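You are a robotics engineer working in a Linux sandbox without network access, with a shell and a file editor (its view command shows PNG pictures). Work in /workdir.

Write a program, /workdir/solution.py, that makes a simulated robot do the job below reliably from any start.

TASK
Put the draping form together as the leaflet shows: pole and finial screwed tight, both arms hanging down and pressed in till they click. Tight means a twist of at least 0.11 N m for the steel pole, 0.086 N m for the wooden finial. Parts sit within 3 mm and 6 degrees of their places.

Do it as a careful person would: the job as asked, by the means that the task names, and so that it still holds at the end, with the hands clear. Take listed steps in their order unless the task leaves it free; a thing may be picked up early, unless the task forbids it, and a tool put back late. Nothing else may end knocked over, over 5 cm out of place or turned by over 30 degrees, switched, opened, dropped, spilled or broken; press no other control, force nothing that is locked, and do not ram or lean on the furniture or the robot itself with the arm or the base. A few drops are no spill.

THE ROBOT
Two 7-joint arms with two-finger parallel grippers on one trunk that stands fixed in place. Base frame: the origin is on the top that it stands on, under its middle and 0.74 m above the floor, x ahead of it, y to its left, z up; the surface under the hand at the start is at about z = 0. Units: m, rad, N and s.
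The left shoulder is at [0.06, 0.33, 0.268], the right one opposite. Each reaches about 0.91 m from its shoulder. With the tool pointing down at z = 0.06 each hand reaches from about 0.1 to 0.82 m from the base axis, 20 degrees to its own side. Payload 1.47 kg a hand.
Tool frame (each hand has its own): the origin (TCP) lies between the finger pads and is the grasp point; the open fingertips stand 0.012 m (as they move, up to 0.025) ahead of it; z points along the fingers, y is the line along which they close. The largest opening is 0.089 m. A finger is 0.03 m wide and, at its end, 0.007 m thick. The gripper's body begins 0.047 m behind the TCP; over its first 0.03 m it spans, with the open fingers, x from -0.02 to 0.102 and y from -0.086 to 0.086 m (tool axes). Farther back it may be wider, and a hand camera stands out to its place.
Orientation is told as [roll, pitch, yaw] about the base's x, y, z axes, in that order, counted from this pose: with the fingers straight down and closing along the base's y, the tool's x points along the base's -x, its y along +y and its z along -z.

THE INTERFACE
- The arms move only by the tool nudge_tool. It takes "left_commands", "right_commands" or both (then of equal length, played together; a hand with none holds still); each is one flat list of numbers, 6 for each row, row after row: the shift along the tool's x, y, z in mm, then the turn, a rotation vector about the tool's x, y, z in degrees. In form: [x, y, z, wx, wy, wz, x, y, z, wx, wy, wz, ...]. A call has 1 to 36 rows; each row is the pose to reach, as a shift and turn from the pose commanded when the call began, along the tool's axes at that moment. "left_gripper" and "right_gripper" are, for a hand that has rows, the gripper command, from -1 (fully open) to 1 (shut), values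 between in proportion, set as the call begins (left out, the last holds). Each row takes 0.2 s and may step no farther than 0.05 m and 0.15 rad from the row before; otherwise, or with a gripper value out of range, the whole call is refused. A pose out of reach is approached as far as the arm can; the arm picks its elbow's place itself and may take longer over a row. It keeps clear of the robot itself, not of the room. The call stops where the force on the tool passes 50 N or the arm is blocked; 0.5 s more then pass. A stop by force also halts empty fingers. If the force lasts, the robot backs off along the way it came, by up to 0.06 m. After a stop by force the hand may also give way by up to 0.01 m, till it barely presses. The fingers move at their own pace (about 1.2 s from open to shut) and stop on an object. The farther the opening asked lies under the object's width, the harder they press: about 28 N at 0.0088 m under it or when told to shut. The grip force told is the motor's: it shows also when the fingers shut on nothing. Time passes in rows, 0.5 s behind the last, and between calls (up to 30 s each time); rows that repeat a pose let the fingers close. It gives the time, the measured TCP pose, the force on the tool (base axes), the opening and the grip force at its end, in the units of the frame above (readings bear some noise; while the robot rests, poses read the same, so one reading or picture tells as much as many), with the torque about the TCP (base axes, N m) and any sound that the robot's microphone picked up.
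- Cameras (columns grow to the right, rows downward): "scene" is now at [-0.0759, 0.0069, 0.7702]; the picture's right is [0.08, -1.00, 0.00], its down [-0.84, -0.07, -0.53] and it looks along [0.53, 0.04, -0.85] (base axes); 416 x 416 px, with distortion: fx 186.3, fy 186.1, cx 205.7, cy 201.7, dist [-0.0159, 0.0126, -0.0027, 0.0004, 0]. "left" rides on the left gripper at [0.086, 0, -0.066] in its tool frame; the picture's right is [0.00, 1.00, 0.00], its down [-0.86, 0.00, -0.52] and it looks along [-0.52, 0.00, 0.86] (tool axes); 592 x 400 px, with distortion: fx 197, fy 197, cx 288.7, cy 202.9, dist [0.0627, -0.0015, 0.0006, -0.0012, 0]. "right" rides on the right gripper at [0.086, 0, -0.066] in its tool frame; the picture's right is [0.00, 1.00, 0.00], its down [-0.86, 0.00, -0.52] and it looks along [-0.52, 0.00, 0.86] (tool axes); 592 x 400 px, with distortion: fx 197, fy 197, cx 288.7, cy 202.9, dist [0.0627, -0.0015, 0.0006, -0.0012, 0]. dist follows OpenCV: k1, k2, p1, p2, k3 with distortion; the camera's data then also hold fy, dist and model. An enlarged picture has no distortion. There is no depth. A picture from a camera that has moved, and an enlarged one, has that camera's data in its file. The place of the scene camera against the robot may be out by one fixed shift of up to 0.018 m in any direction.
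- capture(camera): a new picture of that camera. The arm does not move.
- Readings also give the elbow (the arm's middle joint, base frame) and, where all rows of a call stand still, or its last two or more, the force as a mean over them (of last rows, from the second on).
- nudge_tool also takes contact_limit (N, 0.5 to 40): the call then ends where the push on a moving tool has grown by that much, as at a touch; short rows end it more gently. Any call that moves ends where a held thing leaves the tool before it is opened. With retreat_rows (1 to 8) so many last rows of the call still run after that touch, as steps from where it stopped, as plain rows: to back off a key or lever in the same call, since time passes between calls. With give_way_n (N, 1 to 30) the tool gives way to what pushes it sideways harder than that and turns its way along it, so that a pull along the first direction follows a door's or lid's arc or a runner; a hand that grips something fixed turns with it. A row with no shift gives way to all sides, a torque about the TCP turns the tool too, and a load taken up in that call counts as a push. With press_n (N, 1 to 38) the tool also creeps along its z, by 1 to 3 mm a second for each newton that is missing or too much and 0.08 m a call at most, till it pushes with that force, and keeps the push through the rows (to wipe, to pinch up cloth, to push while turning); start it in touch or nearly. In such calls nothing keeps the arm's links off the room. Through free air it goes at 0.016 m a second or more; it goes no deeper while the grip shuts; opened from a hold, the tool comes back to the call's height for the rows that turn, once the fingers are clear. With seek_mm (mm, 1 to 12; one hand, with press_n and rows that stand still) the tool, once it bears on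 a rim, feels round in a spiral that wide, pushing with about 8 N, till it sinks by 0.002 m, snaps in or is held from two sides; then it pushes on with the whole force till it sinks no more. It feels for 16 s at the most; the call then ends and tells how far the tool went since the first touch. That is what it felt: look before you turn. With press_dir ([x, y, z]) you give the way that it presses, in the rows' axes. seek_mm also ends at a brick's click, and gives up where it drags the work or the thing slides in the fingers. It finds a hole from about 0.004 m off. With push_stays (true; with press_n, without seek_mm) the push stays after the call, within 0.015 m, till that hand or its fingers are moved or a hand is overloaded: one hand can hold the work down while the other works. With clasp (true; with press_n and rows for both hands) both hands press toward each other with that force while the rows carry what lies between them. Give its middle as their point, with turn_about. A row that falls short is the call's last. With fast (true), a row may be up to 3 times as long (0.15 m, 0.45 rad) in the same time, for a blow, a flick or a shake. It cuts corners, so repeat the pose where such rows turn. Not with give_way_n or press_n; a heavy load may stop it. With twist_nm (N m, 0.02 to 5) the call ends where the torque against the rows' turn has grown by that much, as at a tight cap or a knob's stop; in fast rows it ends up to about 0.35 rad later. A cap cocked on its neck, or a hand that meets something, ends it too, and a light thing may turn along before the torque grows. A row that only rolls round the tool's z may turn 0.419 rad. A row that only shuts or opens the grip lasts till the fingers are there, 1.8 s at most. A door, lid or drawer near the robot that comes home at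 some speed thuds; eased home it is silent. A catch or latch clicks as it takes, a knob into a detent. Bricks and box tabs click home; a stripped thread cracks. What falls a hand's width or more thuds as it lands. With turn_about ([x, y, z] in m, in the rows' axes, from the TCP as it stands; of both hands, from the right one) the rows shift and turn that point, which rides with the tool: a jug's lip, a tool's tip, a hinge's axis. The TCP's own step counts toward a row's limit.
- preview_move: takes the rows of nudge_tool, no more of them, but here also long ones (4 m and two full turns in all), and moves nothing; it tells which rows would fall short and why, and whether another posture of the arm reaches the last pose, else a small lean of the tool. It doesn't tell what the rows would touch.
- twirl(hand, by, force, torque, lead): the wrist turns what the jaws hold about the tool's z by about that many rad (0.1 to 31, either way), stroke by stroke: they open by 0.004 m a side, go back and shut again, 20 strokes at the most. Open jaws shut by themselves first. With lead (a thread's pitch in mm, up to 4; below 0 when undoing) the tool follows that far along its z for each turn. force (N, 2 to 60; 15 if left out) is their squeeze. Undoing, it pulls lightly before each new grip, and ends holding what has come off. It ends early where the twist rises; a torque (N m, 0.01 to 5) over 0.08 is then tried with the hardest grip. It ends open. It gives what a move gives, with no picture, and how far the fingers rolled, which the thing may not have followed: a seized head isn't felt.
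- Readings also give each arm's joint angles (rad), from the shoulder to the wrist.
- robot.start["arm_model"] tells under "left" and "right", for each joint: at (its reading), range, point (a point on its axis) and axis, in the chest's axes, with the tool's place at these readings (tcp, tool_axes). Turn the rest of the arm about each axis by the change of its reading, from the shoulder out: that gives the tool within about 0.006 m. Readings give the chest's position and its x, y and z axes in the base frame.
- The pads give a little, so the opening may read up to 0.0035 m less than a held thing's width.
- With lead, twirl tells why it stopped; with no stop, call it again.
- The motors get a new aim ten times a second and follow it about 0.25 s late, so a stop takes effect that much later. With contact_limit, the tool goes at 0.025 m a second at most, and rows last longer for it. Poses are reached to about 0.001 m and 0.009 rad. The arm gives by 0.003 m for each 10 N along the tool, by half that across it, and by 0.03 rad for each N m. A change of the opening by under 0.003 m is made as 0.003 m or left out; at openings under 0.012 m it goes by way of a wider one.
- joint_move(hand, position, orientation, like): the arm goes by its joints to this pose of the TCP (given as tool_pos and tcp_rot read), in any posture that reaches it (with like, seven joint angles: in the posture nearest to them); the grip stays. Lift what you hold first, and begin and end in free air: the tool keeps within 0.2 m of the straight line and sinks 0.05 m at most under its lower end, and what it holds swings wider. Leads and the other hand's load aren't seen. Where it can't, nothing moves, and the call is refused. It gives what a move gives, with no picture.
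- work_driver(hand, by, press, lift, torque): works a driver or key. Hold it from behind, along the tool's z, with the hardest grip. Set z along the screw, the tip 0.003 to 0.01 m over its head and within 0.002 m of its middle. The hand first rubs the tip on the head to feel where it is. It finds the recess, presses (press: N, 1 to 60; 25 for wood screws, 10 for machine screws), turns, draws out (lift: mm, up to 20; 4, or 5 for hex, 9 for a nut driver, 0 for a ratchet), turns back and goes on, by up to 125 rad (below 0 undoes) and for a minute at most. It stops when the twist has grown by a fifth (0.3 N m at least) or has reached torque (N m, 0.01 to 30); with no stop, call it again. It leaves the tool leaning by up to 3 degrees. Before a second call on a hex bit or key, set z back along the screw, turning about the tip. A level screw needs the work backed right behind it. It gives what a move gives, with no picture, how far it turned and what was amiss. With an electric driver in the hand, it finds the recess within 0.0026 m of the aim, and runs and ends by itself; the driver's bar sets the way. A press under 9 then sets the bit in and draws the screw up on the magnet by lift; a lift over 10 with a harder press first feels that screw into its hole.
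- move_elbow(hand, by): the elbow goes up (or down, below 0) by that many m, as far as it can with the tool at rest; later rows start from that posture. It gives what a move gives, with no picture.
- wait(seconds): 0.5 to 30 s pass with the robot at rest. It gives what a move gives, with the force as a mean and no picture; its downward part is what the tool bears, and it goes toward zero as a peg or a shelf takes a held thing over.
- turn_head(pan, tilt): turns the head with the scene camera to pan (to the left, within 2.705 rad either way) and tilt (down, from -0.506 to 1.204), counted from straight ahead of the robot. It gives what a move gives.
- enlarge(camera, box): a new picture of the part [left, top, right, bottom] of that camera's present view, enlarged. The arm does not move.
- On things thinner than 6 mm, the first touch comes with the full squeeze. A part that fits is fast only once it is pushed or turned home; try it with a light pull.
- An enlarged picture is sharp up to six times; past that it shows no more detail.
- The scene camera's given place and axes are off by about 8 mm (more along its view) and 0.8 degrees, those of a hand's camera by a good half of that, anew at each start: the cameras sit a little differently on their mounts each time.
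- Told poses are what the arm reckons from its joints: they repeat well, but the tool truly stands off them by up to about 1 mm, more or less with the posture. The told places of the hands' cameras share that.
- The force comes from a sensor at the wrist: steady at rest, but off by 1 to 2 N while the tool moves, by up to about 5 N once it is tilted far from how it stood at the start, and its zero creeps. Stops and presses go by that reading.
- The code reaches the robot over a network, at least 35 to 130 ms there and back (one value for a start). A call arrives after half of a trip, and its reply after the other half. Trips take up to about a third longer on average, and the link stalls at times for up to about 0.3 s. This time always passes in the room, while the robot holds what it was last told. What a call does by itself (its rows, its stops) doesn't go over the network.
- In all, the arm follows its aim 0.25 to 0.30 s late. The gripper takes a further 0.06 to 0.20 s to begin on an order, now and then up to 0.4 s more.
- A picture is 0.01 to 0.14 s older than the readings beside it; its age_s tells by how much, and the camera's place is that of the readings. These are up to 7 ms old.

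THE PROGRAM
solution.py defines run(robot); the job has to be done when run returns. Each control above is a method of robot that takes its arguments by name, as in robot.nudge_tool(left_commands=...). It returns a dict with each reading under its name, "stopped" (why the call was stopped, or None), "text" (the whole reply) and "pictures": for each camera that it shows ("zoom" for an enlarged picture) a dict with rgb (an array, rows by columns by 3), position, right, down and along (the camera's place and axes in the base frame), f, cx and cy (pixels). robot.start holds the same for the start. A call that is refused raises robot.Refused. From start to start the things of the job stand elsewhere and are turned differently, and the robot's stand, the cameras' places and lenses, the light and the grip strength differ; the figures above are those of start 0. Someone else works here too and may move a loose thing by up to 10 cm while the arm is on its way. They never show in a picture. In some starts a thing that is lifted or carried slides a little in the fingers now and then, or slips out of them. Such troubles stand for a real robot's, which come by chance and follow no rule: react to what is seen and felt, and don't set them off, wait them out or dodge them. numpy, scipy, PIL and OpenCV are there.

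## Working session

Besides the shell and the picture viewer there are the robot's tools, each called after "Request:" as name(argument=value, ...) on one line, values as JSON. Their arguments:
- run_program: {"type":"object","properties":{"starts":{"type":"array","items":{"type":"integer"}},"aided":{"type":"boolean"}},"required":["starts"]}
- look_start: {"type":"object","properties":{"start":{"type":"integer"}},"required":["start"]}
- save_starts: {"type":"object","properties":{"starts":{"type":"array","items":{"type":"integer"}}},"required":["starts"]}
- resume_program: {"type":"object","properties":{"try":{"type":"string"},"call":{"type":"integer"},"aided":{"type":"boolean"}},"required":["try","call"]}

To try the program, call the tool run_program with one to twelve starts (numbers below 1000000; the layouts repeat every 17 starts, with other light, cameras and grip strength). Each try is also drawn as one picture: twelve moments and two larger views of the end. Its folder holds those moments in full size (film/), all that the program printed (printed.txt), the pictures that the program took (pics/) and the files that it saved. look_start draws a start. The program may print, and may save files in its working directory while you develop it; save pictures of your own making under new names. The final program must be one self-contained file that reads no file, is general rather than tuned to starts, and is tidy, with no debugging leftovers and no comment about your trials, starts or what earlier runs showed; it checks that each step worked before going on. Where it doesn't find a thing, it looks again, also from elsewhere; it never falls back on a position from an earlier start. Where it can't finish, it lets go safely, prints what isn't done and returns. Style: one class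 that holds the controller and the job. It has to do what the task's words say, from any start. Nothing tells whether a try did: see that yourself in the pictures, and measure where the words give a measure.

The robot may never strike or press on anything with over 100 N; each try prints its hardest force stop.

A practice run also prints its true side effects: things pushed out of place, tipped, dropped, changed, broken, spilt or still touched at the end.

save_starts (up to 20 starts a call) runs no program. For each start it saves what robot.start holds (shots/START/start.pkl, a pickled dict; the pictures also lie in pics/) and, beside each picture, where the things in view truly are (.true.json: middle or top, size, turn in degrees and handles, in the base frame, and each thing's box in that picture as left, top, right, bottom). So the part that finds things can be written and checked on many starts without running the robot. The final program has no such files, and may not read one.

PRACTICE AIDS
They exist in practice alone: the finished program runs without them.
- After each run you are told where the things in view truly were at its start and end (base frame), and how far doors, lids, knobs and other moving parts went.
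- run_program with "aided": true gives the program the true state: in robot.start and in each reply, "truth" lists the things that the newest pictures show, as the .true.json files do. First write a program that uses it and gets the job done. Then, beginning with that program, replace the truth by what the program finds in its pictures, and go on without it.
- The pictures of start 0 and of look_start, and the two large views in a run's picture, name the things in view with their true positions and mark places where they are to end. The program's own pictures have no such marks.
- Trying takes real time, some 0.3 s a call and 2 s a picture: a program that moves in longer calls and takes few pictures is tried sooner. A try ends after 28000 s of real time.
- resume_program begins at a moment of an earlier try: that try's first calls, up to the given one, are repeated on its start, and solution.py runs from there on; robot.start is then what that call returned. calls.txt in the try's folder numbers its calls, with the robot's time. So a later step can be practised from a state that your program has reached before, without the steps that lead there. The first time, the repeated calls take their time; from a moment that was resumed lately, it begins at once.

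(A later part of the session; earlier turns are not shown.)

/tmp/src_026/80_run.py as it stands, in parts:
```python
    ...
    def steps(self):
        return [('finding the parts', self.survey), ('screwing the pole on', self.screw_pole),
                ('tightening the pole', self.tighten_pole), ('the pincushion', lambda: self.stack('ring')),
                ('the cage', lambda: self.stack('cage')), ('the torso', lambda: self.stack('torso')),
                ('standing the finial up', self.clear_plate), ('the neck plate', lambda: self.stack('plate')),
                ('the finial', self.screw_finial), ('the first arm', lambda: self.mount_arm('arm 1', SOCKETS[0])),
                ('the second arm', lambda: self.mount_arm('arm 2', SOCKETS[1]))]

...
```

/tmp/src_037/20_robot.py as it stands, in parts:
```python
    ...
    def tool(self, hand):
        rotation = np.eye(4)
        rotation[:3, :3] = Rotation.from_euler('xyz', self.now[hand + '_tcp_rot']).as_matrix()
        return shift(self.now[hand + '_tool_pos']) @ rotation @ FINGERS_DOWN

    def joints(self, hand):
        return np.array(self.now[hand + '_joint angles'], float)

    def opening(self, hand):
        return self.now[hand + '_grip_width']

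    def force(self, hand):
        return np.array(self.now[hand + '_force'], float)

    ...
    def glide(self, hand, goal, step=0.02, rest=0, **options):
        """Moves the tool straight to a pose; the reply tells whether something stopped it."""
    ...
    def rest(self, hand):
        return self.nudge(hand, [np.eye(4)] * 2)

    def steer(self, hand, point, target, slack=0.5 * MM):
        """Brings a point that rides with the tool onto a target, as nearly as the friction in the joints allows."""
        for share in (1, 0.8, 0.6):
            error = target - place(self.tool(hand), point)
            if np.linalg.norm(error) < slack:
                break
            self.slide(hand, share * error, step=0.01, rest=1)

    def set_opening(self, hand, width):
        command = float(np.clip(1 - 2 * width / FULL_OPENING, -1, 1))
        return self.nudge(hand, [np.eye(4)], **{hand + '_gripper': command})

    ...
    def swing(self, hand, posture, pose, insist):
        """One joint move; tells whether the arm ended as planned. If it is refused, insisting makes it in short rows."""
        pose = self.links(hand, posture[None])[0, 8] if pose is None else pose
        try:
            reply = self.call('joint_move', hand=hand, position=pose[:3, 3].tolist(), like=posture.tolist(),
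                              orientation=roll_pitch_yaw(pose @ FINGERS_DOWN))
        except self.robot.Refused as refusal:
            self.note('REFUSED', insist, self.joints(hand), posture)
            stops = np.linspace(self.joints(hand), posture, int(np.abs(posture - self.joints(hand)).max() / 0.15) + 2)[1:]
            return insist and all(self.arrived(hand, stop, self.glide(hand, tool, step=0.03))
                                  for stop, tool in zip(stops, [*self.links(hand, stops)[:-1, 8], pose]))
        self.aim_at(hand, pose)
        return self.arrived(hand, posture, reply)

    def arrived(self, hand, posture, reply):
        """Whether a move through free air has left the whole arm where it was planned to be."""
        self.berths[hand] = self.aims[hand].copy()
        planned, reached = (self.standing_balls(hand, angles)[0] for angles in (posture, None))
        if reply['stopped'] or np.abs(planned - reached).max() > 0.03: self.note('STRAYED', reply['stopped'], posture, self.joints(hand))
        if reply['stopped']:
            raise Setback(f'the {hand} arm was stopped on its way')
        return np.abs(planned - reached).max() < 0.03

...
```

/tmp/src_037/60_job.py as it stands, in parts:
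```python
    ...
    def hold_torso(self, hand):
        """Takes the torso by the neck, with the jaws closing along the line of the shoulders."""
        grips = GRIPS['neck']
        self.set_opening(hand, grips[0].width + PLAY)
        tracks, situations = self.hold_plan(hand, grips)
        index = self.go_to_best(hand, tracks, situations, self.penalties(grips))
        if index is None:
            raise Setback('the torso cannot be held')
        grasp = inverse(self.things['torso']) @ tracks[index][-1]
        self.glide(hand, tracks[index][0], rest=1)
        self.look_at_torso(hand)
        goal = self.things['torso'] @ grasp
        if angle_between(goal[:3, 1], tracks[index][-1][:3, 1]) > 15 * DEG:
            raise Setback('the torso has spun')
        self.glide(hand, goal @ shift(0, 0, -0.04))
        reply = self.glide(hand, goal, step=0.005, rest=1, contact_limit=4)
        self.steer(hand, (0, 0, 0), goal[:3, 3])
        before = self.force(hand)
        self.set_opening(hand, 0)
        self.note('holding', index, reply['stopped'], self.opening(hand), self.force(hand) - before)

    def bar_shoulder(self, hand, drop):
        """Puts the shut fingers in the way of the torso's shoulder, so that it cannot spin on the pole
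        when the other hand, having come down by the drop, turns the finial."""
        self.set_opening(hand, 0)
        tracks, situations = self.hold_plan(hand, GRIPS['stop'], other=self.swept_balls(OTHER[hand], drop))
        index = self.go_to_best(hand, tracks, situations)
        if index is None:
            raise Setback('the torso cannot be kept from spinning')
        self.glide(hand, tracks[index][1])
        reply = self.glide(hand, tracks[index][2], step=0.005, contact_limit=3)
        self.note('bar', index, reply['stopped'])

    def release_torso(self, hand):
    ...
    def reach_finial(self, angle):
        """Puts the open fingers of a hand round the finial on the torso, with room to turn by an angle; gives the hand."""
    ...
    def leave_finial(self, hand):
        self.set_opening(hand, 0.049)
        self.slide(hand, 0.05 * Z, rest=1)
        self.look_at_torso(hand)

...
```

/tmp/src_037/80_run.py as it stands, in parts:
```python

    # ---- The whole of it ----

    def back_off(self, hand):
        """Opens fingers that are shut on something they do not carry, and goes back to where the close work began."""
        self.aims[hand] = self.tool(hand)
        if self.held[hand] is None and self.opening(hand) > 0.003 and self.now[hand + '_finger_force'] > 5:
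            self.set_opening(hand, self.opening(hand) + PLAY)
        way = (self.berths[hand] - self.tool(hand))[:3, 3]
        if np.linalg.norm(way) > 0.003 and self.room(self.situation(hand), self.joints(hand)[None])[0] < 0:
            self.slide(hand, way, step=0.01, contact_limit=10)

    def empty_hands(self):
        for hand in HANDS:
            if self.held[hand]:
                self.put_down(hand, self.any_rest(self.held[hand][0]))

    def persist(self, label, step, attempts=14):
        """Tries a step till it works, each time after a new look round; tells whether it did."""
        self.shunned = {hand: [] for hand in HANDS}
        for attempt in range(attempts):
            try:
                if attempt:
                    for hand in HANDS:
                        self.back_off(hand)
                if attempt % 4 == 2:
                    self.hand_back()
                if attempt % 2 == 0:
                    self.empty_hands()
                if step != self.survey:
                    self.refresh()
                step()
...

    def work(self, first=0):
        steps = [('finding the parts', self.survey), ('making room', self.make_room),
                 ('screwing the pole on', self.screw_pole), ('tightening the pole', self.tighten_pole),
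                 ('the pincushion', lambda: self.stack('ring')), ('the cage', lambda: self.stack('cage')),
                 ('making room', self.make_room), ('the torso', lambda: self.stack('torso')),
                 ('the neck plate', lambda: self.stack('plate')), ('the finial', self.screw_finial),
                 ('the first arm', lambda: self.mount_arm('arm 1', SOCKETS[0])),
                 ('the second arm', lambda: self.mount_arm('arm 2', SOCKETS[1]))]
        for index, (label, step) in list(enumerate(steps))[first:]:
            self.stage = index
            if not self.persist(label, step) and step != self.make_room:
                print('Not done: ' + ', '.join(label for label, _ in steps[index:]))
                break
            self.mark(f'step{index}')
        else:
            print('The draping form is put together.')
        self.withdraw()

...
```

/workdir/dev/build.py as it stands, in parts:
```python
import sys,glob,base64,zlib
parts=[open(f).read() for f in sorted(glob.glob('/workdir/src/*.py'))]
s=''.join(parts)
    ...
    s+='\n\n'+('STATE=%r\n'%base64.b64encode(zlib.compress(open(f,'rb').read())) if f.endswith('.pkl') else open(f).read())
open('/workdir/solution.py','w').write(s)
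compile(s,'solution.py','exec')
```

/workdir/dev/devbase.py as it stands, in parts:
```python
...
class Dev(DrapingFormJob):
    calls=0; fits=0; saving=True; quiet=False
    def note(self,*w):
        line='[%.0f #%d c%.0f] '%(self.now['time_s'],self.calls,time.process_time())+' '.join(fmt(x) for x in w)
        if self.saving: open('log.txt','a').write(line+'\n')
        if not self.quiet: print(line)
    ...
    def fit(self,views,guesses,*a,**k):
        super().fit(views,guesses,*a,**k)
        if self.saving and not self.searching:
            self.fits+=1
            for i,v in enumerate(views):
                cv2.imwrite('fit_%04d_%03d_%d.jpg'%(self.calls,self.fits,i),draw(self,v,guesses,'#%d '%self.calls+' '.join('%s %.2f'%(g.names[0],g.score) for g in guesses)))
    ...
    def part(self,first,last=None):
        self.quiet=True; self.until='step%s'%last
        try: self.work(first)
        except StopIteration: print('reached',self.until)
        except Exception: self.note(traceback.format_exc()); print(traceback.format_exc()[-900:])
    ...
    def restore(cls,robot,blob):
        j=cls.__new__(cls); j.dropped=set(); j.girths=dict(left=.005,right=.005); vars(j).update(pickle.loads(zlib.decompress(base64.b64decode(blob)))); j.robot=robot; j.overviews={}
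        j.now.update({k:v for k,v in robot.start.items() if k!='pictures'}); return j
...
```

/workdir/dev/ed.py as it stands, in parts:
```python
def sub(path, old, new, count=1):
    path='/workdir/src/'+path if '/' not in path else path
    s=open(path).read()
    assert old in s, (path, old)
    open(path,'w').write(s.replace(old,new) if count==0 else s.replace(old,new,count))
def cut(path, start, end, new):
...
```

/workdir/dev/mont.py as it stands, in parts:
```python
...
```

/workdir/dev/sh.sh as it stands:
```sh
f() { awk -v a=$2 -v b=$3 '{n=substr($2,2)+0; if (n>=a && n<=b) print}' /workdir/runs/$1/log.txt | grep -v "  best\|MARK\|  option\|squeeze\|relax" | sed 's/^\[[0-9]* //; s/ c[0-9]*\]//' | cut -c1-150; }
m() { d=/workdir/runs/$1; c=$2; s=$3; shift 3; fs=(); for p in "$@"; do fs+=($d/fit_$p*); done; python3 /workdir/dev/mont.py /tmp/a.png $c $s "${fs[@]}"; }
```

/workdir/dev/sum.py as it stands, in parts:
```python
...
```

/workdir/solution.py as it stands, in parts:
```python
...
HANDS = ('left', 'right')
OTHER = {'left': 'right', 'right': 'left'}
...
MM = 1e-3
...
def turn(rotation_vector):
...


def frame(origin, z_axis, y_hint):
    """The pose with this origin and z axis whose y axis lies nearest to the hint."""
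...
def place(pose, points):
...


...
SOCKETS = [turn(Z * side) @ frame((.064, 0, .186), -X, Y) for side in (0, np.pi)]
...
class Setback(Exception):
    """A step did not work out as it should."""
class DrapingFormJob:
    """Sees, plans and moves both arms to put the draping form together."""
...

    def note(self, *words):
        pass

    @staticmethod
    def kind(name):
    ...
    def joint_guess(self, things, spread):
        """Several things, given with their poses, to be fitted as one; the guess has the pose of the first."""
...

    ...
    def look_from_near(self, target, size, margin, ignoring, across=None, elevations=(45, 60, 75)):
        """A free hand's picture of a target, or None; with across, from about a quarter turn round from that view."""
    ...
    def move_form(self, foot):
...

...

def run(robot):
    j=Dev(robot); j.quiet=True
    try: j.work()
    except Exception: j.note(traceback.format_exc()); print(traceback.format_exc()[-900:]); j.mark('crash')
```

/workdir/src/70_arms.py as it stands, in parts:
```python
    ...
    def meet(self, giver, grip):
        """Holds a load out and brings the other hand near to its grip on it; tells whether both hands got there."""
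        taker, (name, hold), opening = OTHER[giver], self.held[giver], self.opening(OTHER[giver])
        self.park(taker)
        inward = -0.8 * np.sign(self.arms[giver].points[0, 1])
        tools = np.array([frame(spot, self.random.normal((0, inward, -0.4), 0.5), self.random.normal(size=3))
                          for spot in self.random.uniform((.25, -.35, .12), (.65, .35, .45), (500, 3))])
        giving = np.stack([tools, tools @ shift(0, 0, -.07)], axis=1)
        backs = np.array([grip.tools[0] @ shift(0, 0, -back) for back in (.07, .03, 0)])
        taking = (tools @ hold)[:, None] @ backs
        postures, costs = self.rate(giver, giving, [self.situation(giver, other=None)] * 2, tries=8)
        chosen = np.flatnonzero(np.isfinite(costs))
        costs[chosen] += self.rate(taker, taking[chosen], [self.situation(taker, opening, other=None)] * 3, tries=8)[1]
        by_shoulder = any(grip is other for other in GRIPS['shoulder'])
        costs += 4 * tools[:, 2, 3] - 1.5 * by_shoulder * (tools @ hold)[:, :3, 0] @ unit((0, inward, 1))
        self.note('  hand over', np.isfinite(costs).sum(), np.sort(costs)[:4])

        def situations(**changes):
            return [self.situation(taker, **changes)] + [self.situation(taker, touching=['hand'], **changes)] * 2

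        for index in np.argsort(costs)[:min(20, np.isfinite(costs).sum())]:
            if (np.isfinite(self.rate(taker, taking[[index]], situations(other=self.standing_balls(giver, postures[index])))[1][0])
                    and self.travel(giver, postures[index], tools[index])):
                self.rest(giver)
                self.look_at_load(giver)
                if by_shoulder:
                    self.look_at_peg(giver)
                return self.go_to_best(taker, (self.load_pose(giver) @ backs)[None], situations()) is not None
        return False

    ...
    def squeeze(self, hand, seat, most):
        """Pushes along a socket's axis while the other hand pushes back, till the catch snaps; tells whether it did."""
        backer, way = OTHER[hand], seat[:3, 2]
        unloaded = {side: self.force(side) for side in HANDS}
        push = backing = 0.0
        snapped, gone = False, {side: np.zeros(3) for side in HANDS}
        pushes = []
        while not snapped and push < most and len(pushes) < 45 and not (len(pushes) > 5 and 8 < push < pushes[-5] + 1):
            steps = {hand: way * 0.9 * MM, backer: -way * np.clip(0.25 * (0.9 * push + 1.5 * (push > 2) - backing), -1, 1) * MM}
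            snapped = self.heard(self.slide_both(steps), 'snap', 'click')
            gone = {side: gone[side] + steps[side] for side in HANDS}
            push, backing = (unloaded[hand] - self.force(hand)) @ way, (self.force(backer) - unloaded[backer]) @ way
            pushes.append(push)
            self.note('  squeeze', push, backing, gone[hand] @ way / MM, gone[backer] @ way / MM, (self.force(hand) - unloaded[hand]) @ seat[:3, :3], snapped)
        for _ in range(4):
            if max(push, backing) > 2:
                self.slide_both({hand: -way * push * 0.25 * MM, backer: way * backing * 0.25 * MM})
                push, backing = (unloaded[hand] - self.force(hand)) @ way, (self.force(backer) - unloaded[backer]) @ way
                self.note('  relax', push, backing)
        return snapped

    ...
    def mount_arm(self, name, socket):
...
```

```bash
cd /workdir; python3 - <<'EOF'
exec(open('/workdir/dev/ed.py').read())
sub('80_run.py','''    # ---- The whole of it ----
''','''    # ---- The whole of it ----

    def look_at_stand(self):
        """Measures from two sides where the part of the form below the torso stands."""
        stand, views = {name: self.things[name] for name in self.form[:self.form.index('torso')]}, []
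        for _ in range(2):
            view = self.look_from_near(place(stand['foot'], 0.05 * Z), 0.08, 0, stand, *views, elevations=(15, 30))
            views += [view] * (view is not None)
        guess = self.joint_guess(stand, (3, 3, .2, 0, 0, 0))
        self.fit(views, [guess], (30, 20, 14, 8, 4, 2.5))
        self.note('stand', guess.score, guess.count, (guess.pose - self.things['foot'])[:3, 3] / MM)
        if guess.score > 0.35:
            self.move_form(guess.pose)

    def straighten(self):
        """The torso has play on its pole. Nipping the finial from two sides, right over the foot, sets it straight."""
        self.look_at_stand()
        hand = self.reach_finial(np.pi / 2)
        middle = np.r_[self.things['foot'][:2, 3], self.tool(hand)[2, 3]]
        for angle in (0, np.pi / 2):
            self.glide(hand, frame(middle, -Z, self.aims[hand][:3, 1]) @ turn(-Z * angle), rest=1)
            self.steer(hand, (0, 0, 0), middle)
            self.set_opening(hand, 0)
            self.rest(hand)
            self.set_opening(hand, 0.049)
        self.leave_finial(hand)
        self.note('straight', (place(self.things['finial'], 0.02 * Z) - middle) / MM)
        if np.linalg.norm((place(self.things['finial'], 0.02 * Z) - middle)[:2]) > 2.5 * MM:
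            raise Setback('the torso still leans')
''')
sub('80_run.py','''self.mount_arm('arm 2', SOCKETS[1]))]''','''self.mount_arm('arm 2', SOCKETS[1])),
                 ('setting the torso straight', self.straighten)]''')
sub('20_robot.py','except self.robot.Refused as refusal:','except self.robot.Refused:')
sub('20_robot.py',"        if reply['stopped'] or np.abs(planned - reached).max() > 0.03: self.note('STRAYED', reply['stopped'], posture, self.joints(hand))\n","        self.note(*(('STRAYED', reply['stopped'], posture, self.joints(hand)) * bool(reply['stopped'] or np.abs(planned - reached).max() > 0.03)))\n")
sub('60_job.py','''        reply = self.glide(hand, goal, step=0.005, rest=1, contact_limit=4)
        self.steer(hand, (0, 0, 0), goal[:3, 3])
        before = self.force(hand)
        self.set_opening(hand, 0)
        self.note('holding', index, reply['stopped'], self.opening(hand), self.force(hand) - before)
''','''        self.glide(hand, goal, step=0.005, rest=1, contact_limit=4)
        self.steer(hand, (0, 0, 0), goal[:3, 3])
        self.set_opening(hand, 0)
        self.note('holding', index, self.opening(hand), self.force(hand))
''')
sub('60_job.py','''        reply = self.glide(hand, tracks[index][2], step=0.005, contact_limit=3)
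        self.note('bar', index, reply['stopped'])
''','''        self.glide(hand, tracks[index][2], step=0.005, contact_limit=3)
        self.note('bar', index)
''')
sub('70_arms.py','''        taker, (name, hold), opening = OTHER[giver], self.held[giver], self.opening(OTHER[giver])''','''        taker, hold, opening = OTHER[giver], self.held[giver][1], self.opening(OTHER[giver])''')
sub('70_arms.py','''        snapped, gone = False, {side: np.zeros(3) for side in HANDS}
        pushes = []
''','''        snapped, pushes = False, []
''')
sub('70_arms.py','''            gone = {side: gone[side] + steps[side] for side in HANDS}
''','')
sub('70_arms.py',"push, backing, gone[hand] @ way / MM, gone[backer] @ way / MM, ","push, backing, ")
EOF
sed -i 's/    def note(self,\*w):/    def note(self,*w):\n        if not w: return/' dev/devbase.py
cat > dev/final.py <<'EOF'
import glob,re
s=''.join(open(f).read() for f in sorted(glob.glob('/workdir/src/*.py')))
s=s.replace('''    def note(self, *words):
        pass

''','')
s=''.join(l for l in s.splitlines(True) if not re.match(r'\s*self\.(note\(|mark\(|stage =)',l))
s=s.replace('def work(self, first=0):','def work(self):').replace('in list(enumerate(steps))[first:]:','in enumerate(steps):')
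s=re.sub(r'\n{4,}','\n\n\n',s)
s+='\n\ndef run(robot):\n    DrapingFormJob(robot).work()\n'
compile(s,'solution.py','exec')
open('/workdir/solution.py','w').write(s)
print(len(s.splitlines()),'lines',len(s),'chars')
EOF
python3 dev/final.py; python3 -m pyflakes solution.py 2>&1 | head; grep -n "note\|mark(" solution.py; awk 'length>130' solution.py | wc -l
cat > dev/x6.py <<'EOF'
def run(robot):
    j=Dev.restore(robot,STATE); j.part(12)
    print(open('log.txt').read()[-900:])
EOF
python3 dev/build.py dev/devbase.py runs/037_start90/state_step11.pkl dev/x6.py
```

```text
2475 lines 141727 chars
python3.13: No module named pyflakes
13
```

Request:
resume_program(try="037_start90", call=823)

```text
start 90: the program ran to its end; ended at 1500 s after 113 calls; force stops 0; side effects: none; picture: runs/040_start90/film.png
truly, at the start (base frame, m): cast iron foot middle [0.252, -0.086, 0.022], turned 31.0 degrees; ring pincushion middle [0.254, 0.113, 0.012], turned -44.0 degrees; skirt cage middle [0.233, 0.311, 0.039], turned -73.0 degrees; linen torso middle [0.525, -0.103, 0.131], turned -58.0 degrees; neck plate middle [0.353, -0.172, 0.005], turned 89.0 degrees; steel pole middle [0.147, 0.097, 0.119], turned -86.0 degrees; wooden finial middle [0.365, 0.047, 0.015], turned -120.0 degrees; padded arm middle [0.523, -0.36, 0.016], turned 92.0 degrees; padded arm middle [0.357, -0.332, 0.016], turned 122.0 degrees; draping form leaflet middle [0.514, 0.303, 0.133], turned -69.0 degrees; peg block middle [0.149, 0.067, 0.015], turned -86.0 degrees
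truly, at the end (base frame, m): cast iron foot middle [0.251, -0.086, 0.022], turned 31.0 degrees; ring pincushion middle [0.251, -0.086, 0.058], turned 31.0 degrees; skirt cage middle [0.252, -0.086, 0.132], turned 124.0 degrees; linen torso middle [0.251, -0.085, 0.302], turned -129.0 degrees; neck plate middle [0.251, -0.086, 0.42], turned 54.0 degrees; steel pole middle [0.251, -0.086, 0.133], turned -94.0 degrees; wooden finial middle [0.251, -0.085, 0.445], turned 111.0 degrees; padded arm middle [0.202, -0.142, 0.28], turned -39.0 degrees; padded arm middle [0.3, -0.028, 0.28], turned 141.0 degrees
setting the torso straight: the torso still leans
setting the torso straight: the torso still leans
The draping form is put together.
27] straight [-2.89 3.83 -13.02]
[1438 #896 c27] SETBACK setting the torso straight the torso still leans
[1438 #896 c27] MARK setback_12_1
[1438 #896 c27]   best right 48 48 0.5134 [-0.03 -0.65 -0.48 1.69 -0.32 2.03 -2.14]
[1448 #906 c28] refresh 0.7366 410 [1.41 0.66 0.05] []
[1448 #906 c28]   best right 270 91 2.823 [0.79 0.50 -0.40 1.77 0.44 1.66 0.24]
[1455 #910 c28]   best right 270 93 2.821 [1.73 0.65 -0.63 1.63 0.03 1.66 -0.50]
[1462 #916 c29] stand 0.5961 1406 [-0.1873 0.1397 0.0052]
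[1464 #917 c30]   best right 24 22 1.624 [1.70 -0.44 -0.47 1.56 -0.23 1.98 -0.94]
[1469 #921 c35] upper 0.5994 553 [0.1646 0.0359 -0.1705] [-0.0644 0.0072 -0.0642]
[1491 #933 c39] upper 0.7054 378 [-0.0447 0.2049 -0.2786] [0.7358 0.3141 0.0327]
[1491 #933 c39] straight [-1.23 0.86 -13.02]
[1491 #933 c39] MARK step12
[1491 #933 c39]   best right 48 48 0.6079 [-0.16 -0.62 -0.44 1.69 -0.27 2.01 -2.21]
```

```bash
cd /workdir; source dev/sh.sh; f 040_start90 0 2000; grep -A16 "^#8[4-5][0-9] " runs/040_start90/replies.txt | grep "^#\|right_tool_pos\|right_force\|right_grip_w\|right_tcp" | cut -c1-90 | paste - - - - - | sed 's/right_//g' | cut -c1-220
```

```text
#833 refresh 0.6498 391 [1.45 1.86 0.03] []
#841 stand 0.5347 1441 [-1.82 1.00 0.59]
#846 upper 0.7901 407 [1.23 0.65 -0.10] [0.25 0.41 1.78]
#858 upper 0.5938 572 [0.7822 0.4605 -0.1044] [-0.2351 0.0455 -0.1865]
#858 straight [-2.81 4.02 -13.01]
#858 SETBACK setting the torso straight the torso still leans
#867 refresh 0.7791 402 [2.55 0.56 0.12] []
#876 stand 0.6313 1372 [0.6015 0.0186 0.383]
#881 upper 0.647 490 [-0.1756 0.3434 -0.035] [0.0555 -0.0132 0.1815]
#896 upper 0.6425 533 [-0.3559 -0.2213 -0.0769] [0.0102 0.1052 -0.2661]
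#896 straight [-2.89 3.83 -13.02]
#896 SETBACK setting the torso straight the torso still leans
#906 refresh 0.7366 410 [1.41 0.66 0.05] []
#916 stand 0.5961 1406 [-0.1873 0.1397 0.0052]
#921 upper 0.5994 553 [0.1646 0.0359 -0.1705] [-0.0644 0.0072 -0.0642]
#933 upper 0.7054 378 [-0.0447 0.2049 -0.2786] [0.7358 0.3141 0.0327]
#933 straight [-1.23 0.86 -13.02]
#840 nudge_tool {}	tool_pos: [0.3679, -0.0201, 0.1258]	tcp_rot: [0.0, -0.763, -2.618]	force: [0.0, -0.6, 1.0]	grip_width: 0.0503
#841 enlarge {'camera': 'right', 'box': [197, 141, 384, 267]}	#842 nudge_tool {'gripper': -0.101123595505618}	tool_pos: [0.3679, -0.0201, 0.1257]	tcp_rot: [0.0, -0.763, -2.62]	force: [0.0, -0.7, 0.8]
grip_width: 0.0503	#843 joint_move {'hand': 'right', 'position': [0.2478659956968428, -0.057499352809937315, 	tool_pos: [0.2473, -0.0573, 0.6076]	tcp_rot: [0.005, 0.417, -2.489]	force: [0.5, -0.2, 0.8]
grip_width: 0.0503	#844 joint_move {'hand': 'right', 'position': [0.24333757998425704, -0.08232157882195164, 	tool_pos: [0.2437, -0.0818, 0.5072]	tcp_rot: [0.026, 0.016, -2.616]	force: [0.1, -0.5, 0.9]
grip_width: 0.0503	#845 nudge_tool {}	tool_pos: [0.2433, -0.0827, 0.5079]	tcp_rot: [0.026, 0.018, -2.615]	force: [0.1, -0.4, 0.9]
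grip_width: 0.0503	#846 enlarge {'camera': 'right', 'box': [183, 93, 389, 233]}	#847 nudge_tool {'contact_limit': 4}	tool_pos: [0.2459, -0.0827, 0.458]	tcp_rot: [0.026, 0.018, -2.615]
force: [0.1, -0.5, 1.4]	grip_width: 0.0503	#848 nudge_tool {}	tool_pos: [0.2506, -0.0856, 0.458]	tcp_rot: [-0.003, 0.0, -2.623]
force: [0.2, -0.3, 1.2]	grip_width: 0.0503	#849 nudge_tool {'gripper': 1.0}	tool_pos: [0.2506, -0.0857, 0.4579]	tcp_rot: [-0.003, 0.0, -2.616]
force: [0.0, -0.6, 1.3]	grip_width: 0.0263	#850 nudge_tool {}	tool_pos: [0.2506, -0.0857, 0.4579]	tcp_rot: [-0.003, 0.0, -2.616]
force: [-0.1, -0.5, 1.2]	grip_width: 0.0259	#851 nudge_tool {'gripper': -0.101123595505618}	tool_pos: [0.2506, -0.0857, 0.4578]	tcp_rot: [-0.003, 0.0, -2.616]
force: [0.1, -0.5, 1.1]	grip_width: 0.0488	#852 nudge_tool {}	tool_pos: [0.2505, -0.0857, 0.4578]	tcp_rot: [-0.002, -0.002, -1.051]
force: [0.2, -0.5, 1.1]	grip_width: 0.0488	#853 nudge_tool {'gripper': 1.0}	tool_pos: [0.2505, -0.0857, 0.4578]	tcp_rot: [-0.002, -0.002, -1.051]
force: [0.2, -0.4, 1.3]	grip_width: 0.0263	#854 nudge_tool {}	tool_pos: [0.2505, -0.0857, 0.4578]	tcp_rot: [-0.002, -0.002, -1.051]
force: [0.2, -0.3, 1.3]	grip_width: 0.0263	#855 nudge_tool {'gripper': -0.101123595505618}	tool_pos: [0.2505, -0.0857, 0.4578]	tcp_rot: [-0.002, -0.002, -1.051]
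force: [0.1, -0.5, 1.1]	grip_width: 0.0488	#856 nudge_tool {'gripper': -0.101123595505618}	tool_pos: [0.2505, -0.0857, 0.4578]	tcp_rot: [-0.002, -0.002, -1.051]
force: [0.3, -0.6, 1.1]	grip_width: 0.0488	#857 nudge_tool {}	tool_pos: [0.2504, -0.0856, 0.508]	tcp_rot: [-0.002, -0.002, -1.051]
force: [0.4, -0.6, 0.8]	grip_width: 0.0488	#858 enlarge {'camera': 'right', 'box': [203, 100, 380, 220]}	#859 joint_move {'hand': 'right', 'position': [0.3326481287350184, -0.3391308719183064, 0.	tool_pos: [0.3327, -0.33
tcp_rot: [0.03, -0.019, -1.714]	force: [0.2, -0.5, 1.0]	grip_width: 0.0488		
```

```bash
cd /workdir; python3 - <<'EOF'
exec(open('/workdir/dev/ed.py').read())
cut('80_run.py','    def straighten(self):','    def back_off(self, hand):','''    def sway(self):
        """How far the finial stands aside from the axis of the foot."""
        return (place(self.things['finial'], 0.02 * Z) - self.things['foot'][:3, 3]) * (1, 1, 0)

    def straighten(self):
        """The torso has play on its pole. Nipping the finial from two sides, right over the foot, sets it straight."""
        self.look_at_stand()
        hand = self.reach_finial(np.pi / 2)
        middle = np.r_[self.things['foot'][:2, 3], self.tool(hand)[2, 3]] - 0.15 * self.sway()
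        for angle in (0, np.pi / 2):
            self.glide(hand, frame(middle, -Z, self.aims[hand][:3, 1]) @ turn(-Z * angle), rest=1)
            self.steer(hand, (0, 0, 0), middle)
            self.set_opening(hand, 0)
            self.rest(hand)
            self.set_opening(hand, 0.049)
        self.leave_finial(hand)
        self.note('straight', self.sway() / MM)
        if np.linalg.norm(self.sway()) > 2.3 * MM:
            raise Setback('the torso still leans')

''')
EOF
python3 dev/build.py dev/devbase.py dev/e8.py; cp -r src /tmp/src_041
```

```text
(no output)
```

Request:
run_program(starts=[87,92,93,95,96,97])

```text
start 87: the program ran to its end; ended at 1441 s after 843 calls; force stops 0; side effects: none; picture: runs/041_start87/film.png
truly, at the start (base frame, m): cast iron foot middle [0.392, -0.026, 0.022], turned 30.0 degrees; ring pincushion middle [0.309, 0.176, 0.012], turned -52.0 degrees; skirt cage middle [0.24, 0.307, 0.039], turned -79.0 degrees; linen torso middle [0.604, -0.119, 0.131], turned 0.0 degrees; neck plate middle [0.253, -0.067, 0.005], turned -113.0 degrees; steel pole middle [0.211, 0.127, 0.119], turned -75.0 degrees; wooden finial middle [0.283, 0.078, 0.013], turned 3.0 degrees; padded arm middle [0.526, -0.385, 0.016], turned 124.0 degrees; padded arm middle [0.408, -0.308, 0.016], turned 110.0 degrees; draping form leaflet middle [0.458, 0.354, 0.133], turned -60.0 degrees; peg block middle [0.218, 0.098, 0.015], turned -75.0 degrees
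truly, at the end (base frame, m): cast iron foot middle [0.392, -0.026, 0.022], turned 31.0 degrees; ring pincushion middle [0.392, -0.027, 0.058], turned 10.0 degrees; skirt cage middle [0.392, -0.026, 0.131], turned 84.0 degrees; linen torso middle [0.393, -0.026, 0.302], turned 84.0 degrees; neck plate middle [0.392, -0.026, 0.42], turned -77.0 degrees; steel pole middle [0.392, -0.026, 0.133], turned -98.0 degrees; wooden finial middle [0.392, -0.026, 0.445], turned -57.0 degrees; padded arm middle [0.402, 0.049, 0.28], turned 174.0 degrees; padded arm middle [0.382, -0.1, 0.28], turned -6.0 degrees
making room: the finial is not where it was
making room: the finial was not found
the neck plate: the plate slipped out of the fingers
The draping form is put together.

start 92: the program ran to its end; ended at 1598 s after 908 calls; force stops 0; side effects: none; picture: runs/041_start92/film.png
truly, at the start (base frame, m): cast iron foot middle [0.35, 0.102, 0.022], turned -86.0 degrees; skirt cage middle [0.501, 0.416, 0.039], turned -114.0 degrees; linen torso middle [0.451, -0.097, 0.131], turned 17.0 degrees; neck plate middle [0.191, 0.187, 0.005], turned 3.0 degrees; steel pole middle [0.351, 0.326, 0.119], turned -129.0 degrees; wooden finial middle [0.191, 0.108, 0.015], turned 58.0 degrees; padded arm middle [0.191, -0.167, 0.016], turned 88.0 degrees; padded arm middle [0.196, -0.099, 0.016], turned 87.0 degrees; draping form leaflet middle [0.65, 0.35, 0.133], turned -100.0 degrees; peg block middle [0.332, 0.303, 0.015], turned -129.0 degrees
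truly, at the end (base frame, m): cast iron foot middle [0.349, 0.103, 0.022], turned -86.0 degrees; ring pincushion middle [0.349, 0.103, 0.058], turned -136.0 degrees; skirt cage middle [0.349, 0.103, 0.131], turned -22.0 degrees; linen torso middle [0.347, 0.102, 0.302], turned -85.0 degrees; neck plate middle [0.347, 0.101, 0.42], turned 129.0 degrees; steel pole middle [0.349, 0.103, 0.133], turned -155.0 degrees; wooden finial middle [0.348, 0.101, 0.445], turned 40.0 degrees; padded arm middle [0.34, 0.177, 0.281], turned -175.0 degrees; padded arm middle [0.354, 0.028, 0.28], turned 5.0 degrees
setting the torso straight: the torso still leans
setting the torso straight: the torso still leans
setting the torso straight: the torso still leans
The draping form is put together.

start 93: the program ran to its end; ended at 1455 s after 838 calls; force stops 0; side effects: none; picture: runs/041_start93/film.png
truly, at the start (base frame, m): cast iron foot middle [0.219, 0.166, 0.022], turned -160.0 degrees; ring pincushion middle [0.236, 0.4, 0.012], turned -179.0 degrees; skirt cage middle [0.499, 0.443, 0.039], turned -111.0 degrees; linen torso middle [0.398, 0.036, 0.131], turned -101.0 degrees; neck plate middle [0.423, 0.169, 0.005], turned 52.0 degrees; steel pole middle [0.365, 0.403, 0.119], turned -109.0 degrees; wooden finial middle [0.149, 0.031, 0.015], turned 56.0 degrees; padded arm middle [0.089, -0.163, 0.016], turned 61.0 degrees; padded arm middle [0.287, -0.17, 0.016], turned 53.0 degrees; peg block middle [0.355, 0.375, 0.015], turned -109.0 degrees; draping form leaflet middle [0.669, 0.275, 0.133], turned -109.0 degrees
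truly, at the end (base frame, m): cast iron foot middle [0.219, 0.167, 0.022], turned -162.0 degrees; ring pincushion middle [0.219, 0.167, 0.058], turned 139.0 degrees; skirt cage middle [0.219, 0.167, 0.131], turned -55.0 degrees; linen torso middle [0.218, 0.167, 0.302], turned -67.0 degrees; neck plate middle [0.218, 0.167, 0.42], turned 69.0 degrees; steel pole middle [0.219, 0.167, 0.133], turned -151.0 degrees; wooden finial middle [0.218, 0.167, 0.445], turned -102.0 degrees; padded arm middle [0.188, 0.236, 0.28], turned -157.0 degrees; padded arm middle [0.25, 0.099, 0.281], turned 23.0 degrees
setting the torso straight: the torso still leans
The draping form is put together.

start 95: the program ran to its end; ended at 1783 s after 1188 calls; force stops 3, the hardest at 78 N; side effects: none; picture: runs/041_start95/film.png
truly, at the start (base frame, m): cast iron foot middle [0.188, -0.13, 0.022], turned 68.0 degrees; ring pincushion middle [0.398, -0.001, 0.012], turned -177.0 degrees; skirt cage middle [0.186, 0.255, 0.039], turned -83.0 degrees; linen torso middle [0.518, -0.11, 0.131], turned -66.0 degrees; neck plate middle [0.253, -0.289, 0.005], turned -78.0 degrees; steel pole middle [0.109, 0.119, 0.119], turned -78.0 degrees; wooden finial middle [0.214, 0.047, 0.013], turned -104.0 degrees; padded arm middle [0.464, -0.392, 0.016], turned 69.0 degrees; padded arm middle [0.449, -0.259, 0.016], turned 88.0 degrees; draping form leaflet middle [0.514, 0.303, 0.133], turned -69.0 degrees; peg block middle [0.115, 0.09, 0.015], turned -78.0 degrees
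truly, at the end (base frame, m): cast iron foot middle [0.202, -0.157, 0.022], turned 91.0 degrees; ring pincushion middle [0.202, -0.157, 0.058], turned 166.0 degrees; skirt cage middle [0.202, -0.157, 0.132], turned -62.0 degrees; linen torso middle [0.117, 0.038, 0.051], turned -13.0 degrees; neck plate middle [0.145, 0.154, 0.059], turned -16.0 degrees; steel pole middle [0.202, -0.157, 0.133], turned -58.0 degrees; wooden finial middle [0.152, 0.181, 0.062], turned -16.0 degrees; padded arm middle [0.464, -0.392, 0.016], turned 69.0 degrees; padded arm middle [0.449, -0.259, 0.016], turned 88.0 degrees
the pincushion: the ring is not where it was
the finial: the finial slipped out of the fingers
the finial: the finial cannot be lined up with the form
the finial: the right arm was stopped on its way
the finial: the finial slipped out of the fingers
the finial: the finial was not found
the finial: the finial was not found
the finial: the finial was not found
the finial: the finial is not where it was
the finial: the right arm was stopped on its way
the finial: the right arm was stopped on its way
the finial: the finial was not found
the finial: the finial was not found
the finial: the finial could not be stood up
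the finial: the finial was not found
Not done: the finial, the first arm, the second arm, setting the torso straight

start 96: the program ran to its end; ended at 1513 s after 875 calls; force stops 0; side effects: none; picture: runs/041_start96/film.png
truly, at the start (base frame, m): cast iron foot middle [0.348, -0.016, 0.022], turned -51.0 degrees; ring pincushion middle [0.373, 0.14, 0.012], turned -54.0 degrees; skirt cage middle [0.272, 0.295, 0.039], turned -69.0 degrees; linen torso middle [0.541, -0.092, 0.131], turned 55.0 degrees; neck plate middle [0.222, -0.107, 0.005], turned 2.0 degrees; steel pole middle [0.195, 0.184, 0.119], turned -54.0 degrees; wooden finial middle [0.188, 0.01, 0.015], turned -95.0 degrees; padded arm middle [0.452, -0.359, 0.016], turned 75.0 degrees; padded arm middle [0.406, -0.223, 0.016], turned 135.0 degrees; draping form leaflet middle [0.474, 0.356, 0.133], turned -65.0 degrees; peg block middle [0.213, 0.16, 0.015], turned -54.0 degrees
truly, at the end (base frame, m): cast iron foot middle [0.384, -0.093, 0.022], turned -55.0 degrees; ring pincushion middle [0.384, -0.093, 0.058], turned -108.0 degrees; skirt cage middle [0.384, -0.093, 0.131], turned -178.0 degrees; linen torso middle [0.385, -0.093, 0.302], turned 83.0 degrees; neck plate middle [0.385, -0.093, 0.42], turned -1.0 degrees; steel pole middle [0.384, -0.093, 0.133], turned -81.0 degrees; wooden finial middle [0.384, -0.093, 0.445], turned 162.0 degrees; padded arm middle [0.378, -0.168, 0.28], turned -7.0 degrees; padded arm middle [0.393, -0.018, 0.28], turned 173.0 degrees
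finding the parts: the left camera could not be checked against the foot
the finial: the finial was out of reach
the second arm: the arm 2 is out of reach
The draping form is put together.

start 97: the program ran to its end; ended at 1404 s after 782 calls; force stops 0; side effects: none; picture: runs/041_start97/film.png
truly, at the start (base frame, m): cast iron foot middle [0.168, 0.111, 0.022], turned -85.0 degrees; ring pincushion middle [0.393, 0.217, 0.012], turned -101.0 degrees; skirt cage middle [0.448, 0.41, 0.039], turned -103.0 degrees; linen torso middle [0.437, -0.048, 0.131], turned 126.0 degrees; neck plate middle [0.233, -0.023, 0.005], turned 19.0 degrees; steel pole middle [0.272, 0.369, 0.119], turned -113.0 degrees; wooden finial middle [0.308, 0.223, 0.015], turned -8.0 degrees; padded arm middle [0.203, -0.209, 0.016], turned 87.0 degrees; padded arm middle [0.258, -0.169, 0.016], turned 73.0 degrees; peg block middle [0.26, 0.341, 0.015], turned -113.0 degrees; draping form leaflet middle [0.69, 0.29, 0.133], turned -117.0 degrees
truly, at the end (base frame, m): cast iron foot middle [0.171, 0.114, 0.022], turned -88.0 degrees; ring pincushion middle [0.171, 0.114, 0.058], turned -90.0 degrees; skirt cage middle [0.171, 0.114, 0.131], turned 48.0 degrees; linen torso middle [0.172, 0.116, 0.302], turned -145.0 degrees; neck plate middle [0.173, 0.115, 0.42], turned 57.0 degrees; steel pole middle [0.171, 0.114, 0.133], turned -178.0 degrees; wooden finial middle [0.173, 0.115, 0.445], turned -16.0 degrees; padded arm middle [0.109, 0.073, 0.281], turned -55.0 degrees; padded arm middle [0.233, 0.158, 0.28], turned 125.0 degrees
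The draping form is put together.
```

```bash
cd /workdir; source dev/sh.sh; python3 dev/sum.py 041 | cut -c1-260; grep -n "MARK step8" runs/041_start95/log.txt
```

```text
041_start87 t=1433 cpu=192 calls=840: s0@80 
   #161 SETBACK making room the finial is not where it was 
   #169 SETBACK making room the finial was not found s1@182 s2@226 <collar 35 [0 0.1383 0.1829 0.2018]> s3@249 s4@311 s5@356 s6@362 s7@411 
   #439 SETBACK the neck plate the plate slipped out of the fingers s8@486 <trued up 5.337 [0.> <finial twist 0.1 0.23 0.27]> s9@550 <pressed True 0.078> s10@674 <pressed True -0.52> s11@798 s12@840
041_start92 t=1590 cpu=276 calls=898: s0@86 REF#142++ s1@162 s2@208 <collar 24 [0 0.1025 0.2035 0.2037]> s3@230 s4@287 s5@332 s6@338 s7@384 s8@435 <finial twist 0.04 0.18 0.22]> s9@494 REF#546++ <pressed True 0.693> s10@628 REF#681++ <pressed True 0.491> s11@7
   #795 SETBACK setting the torso straight the torso still leans 
   #832 SETBACK setting the torso straight the torso still leans 
   #863 SETBACK setting the torso straight the torso still leans s12@898
041_start93 t=1448 cpu=217 calls=836: s0@103 s1@112 <trued up 0.3839 [2> s2@163 <collar 95 [0 0.0441 0.1584 0.2204]> s3@192 s4@246 s5@292 s6@298 s7@344 s8@390 <finial twist 0.01 0.21 0.2]> s9@517 REF#561 <pressed True 0.040> s10@640 STR#691 <pressed True 0.007
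   #801 SETBACK setting the torso straight the torso still leans s12@836
041_start95 t=1776 cpu=340 calls=1184: s0@80 s1@153 s2@210 <collar 30 [0 0.1271 0.2176 0.2056]> s3@233 
   #259 SETBACK the pincushion the ring is not where it was s4@324 s5@375 s6@384 s7@429 s8@480 
   #534 SETBACK the finial the finial slipped out of the fingers 
   #584 SETBACK the finial the finial cannot be lined up with the form STR#588 
   #588 SETBACK the finial the right arm was stopped on its way 
   #619 SETBACK the finial the finial slipped out of the fingers 
   #670 SETBACK the finial the finial was not found 
   #730 SETBACK the finial the finial was not found 
   #800 SETBACK the finial the finial was not found 
   #836 SETBACK the finial the finial is not where it was STR#898 
   #898 SETBACK the finial the right arm was stopped on its way STR#959 
   #959 SETBACK the finial the right arm was stopped on its way 
   #1020 SETBACK the finial the finial was not found 
   #1076 SETBACK the finial the finial was not found 
   #1134 SETBACK the finial the finial could not be stood up 
   #1184 SETBACK the finial the finial was not found
041_start96 t=1504 cpu=246 calls=874: 
   #50 SETBACK finding the parts the left camera could not be checked against the foot s0@138 s1@196 <trued up 0.1601 [2> s2@257 <collar 35 [0 0.0971 0.1561 0.1745]> s3@279 s4@346 s5@389 s6@395 s7@439 s8@485 
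   #520 SETBACK the finial the finial was out of reach <finial twist 0 0.15 0.24]> s9@588 <pressed True 0.676> s10@703 
   #735 SETBACK the second arm the arm 2 is out of reach <pressed True 0.297> s11@838 s12@874
041_start97 t=1397 cpu=322 calls=778: s0@94 s1@149 <trued up 0.9878 [-> s2@204 <collar 33 [0 0.1433 0.1688 0.1985]> s3@233 s4@293 s5@338 s6@344 s7@394 s8@439 STR#465 <finial twist 0.13 0.17 0.2]> s9@499 REF#548++ <pressed True 0.932> s10@622 <pressed True 0.27
242:[738 #480 c99] MARK step8
```

View /workdir/runs/041_start95/film.png

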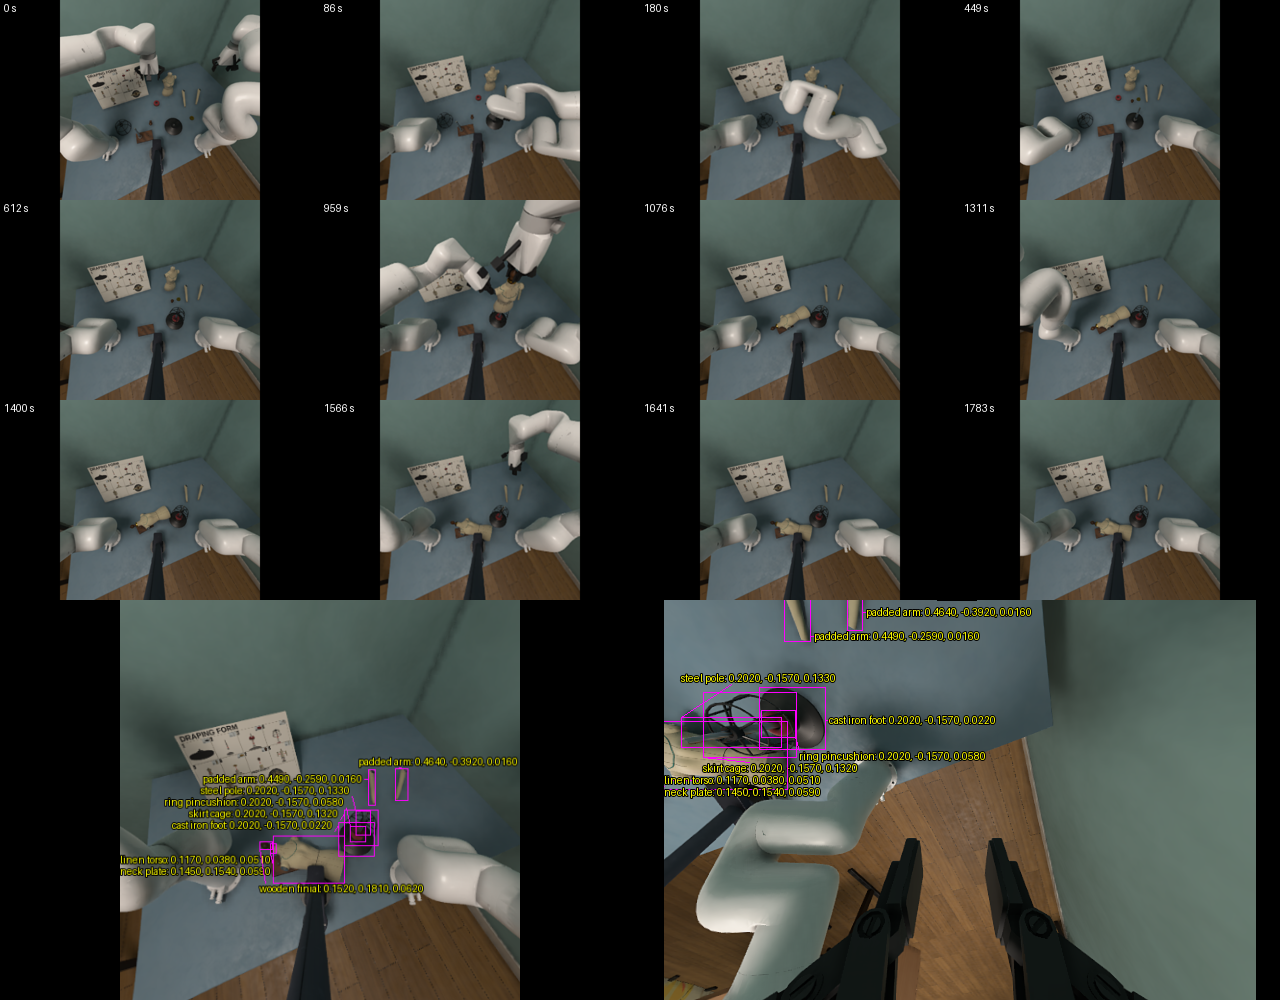

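```bash
cd /workdir; source dev/sh.sh; f 041_start95 480 625; sed -n '520,536p' runs/041_start95/calls.txt | cut -c1-110
```

```text
#489 refresh 0.7058 315 [-1.53 -1.38 -0.01] []
#497 inspected finial [0.9463 0.203 0.2748 0.1742 0.9463 0.4607 0.3456 0.4375 0] 0.9318 [0.3611 -0.1222 -0.0007] [0.00 0.00 1.00]
#497 tilt finial 0
#501 close look finial 0.9902 0.9902 153 [0.5663 0.1672 0.7582]
#503 close look finial 0.9512 0.9421 308 [-0.071 0.2649 0.6698]
#506 closed finial 0.0263 28.2 [-0.8 0.9 -0.5]
#508 load finial 0.9916 119 [-0.1948 0.5743 0.7292] [-0.2459 0.2798 0.0001]
#512 load finial 0.9832 119 [-0.3904 -0.1581 -0.1336] [-0.0137 0.0811 -0.0002]
#517 bar 17
#518 load finial 0.9915 118 [0.0079 0.0229 0.0131] [0.0032 0.0445 -0.0002]
#522 line up finial 0.9873 79 [-0.3974 0.0624 0.2443] 0.8439 720 [-1.19 0.22 -0.38]
#528 line up finial 0.9912 114 [-0.136 -0.0976 0.3044] 0.7225 675 [-0.148 -0.2382 0.3566]
#533 lowered finial True 5.357 [-0.3 0.5 0.8] [0 0] [-0.2141 0.3766]
#534 twirl None 14.84 3.361
#534 SETBACK the finial the finial slipped out of the fingers
#547 refresh 0.3391 311 [1.65 -1.24 0.02] []
#547 inspected finial [0] None None None
#555 caught finial 0.6089 155 0.7365 [0.2029 -0.1619 0.4282] [-0.0152 -0.0216 0.9997]
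#555 tilt finial 1.512
#559 close look finial 0.987 0.987 154 [0.4599 0.46 0.1848]
#561 close look finial 0.7284 0.5441 310 [-0.221 0.3512 0.9941]
#564 closed finial 0.0263 28 [-1.30 1.00 -0.60]
#566 load finial 0.9767 120 [-0.75 1.30 0.94] [0.1327 0.5977 -0]
#571 load finial 0.4159 104 [-2.00 4.10 3.16] [-10.37 -1.39 0.28]
#575 bar 18
#578 load finial 0.4266 94 [-0.10 4.13 -1.33] [-11.21 -0.30 -0.04]
#584 line up finial 0.3973 84 [2.08 -0.01 1.29] 0.2573 693 [1.85 -0.79 0.38]
#584 SETBACK the finial the finial cannot be lined up with the form
#588 STRAYED stopped (right hand): the force on the tool passed its limit at 56 N (the readings are from after the stop); the commanded pose is now th
#588 SETBACK the finial the right arm was stopped on its way
#597 refresh 0.2462 310 [0.38 -1.02 0.00] []
#606   located scene foot 0.6579 [0.2015 -0.1575 -0]
#611 load finial 0.4341 106 [-18.03 -4.69 -7.81] [11.31 -47.98 5.33]
#616 bar 46
#619 load finial 0.5681 109 [-3.47 5.00 -4.74] [-5.54 -14.48 -9.36]
#619 SETBACK the finial the finial slipped out of the fingers
520 788.1 s nudge_tool
521 788.2 s enlarge
522 788.4 s enlarge
523 790.6 s nudge_tool
524 791.6 s nudge_tool
525 792.6 s nudge_tool
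526 793.6 s nudge_tool
527 793.8 s enlarge
528 793.9 s enlarge
529 795.7 s nudge_tool
530 796.7 s nudge_tool
531 797.8 s nudge_tool
532 798.8 s nudge_tool
533 800.5 s nudge_tool
534 870.2 s twirl
535 898.0 s twirl
536 900.2 s nudge_tool
```

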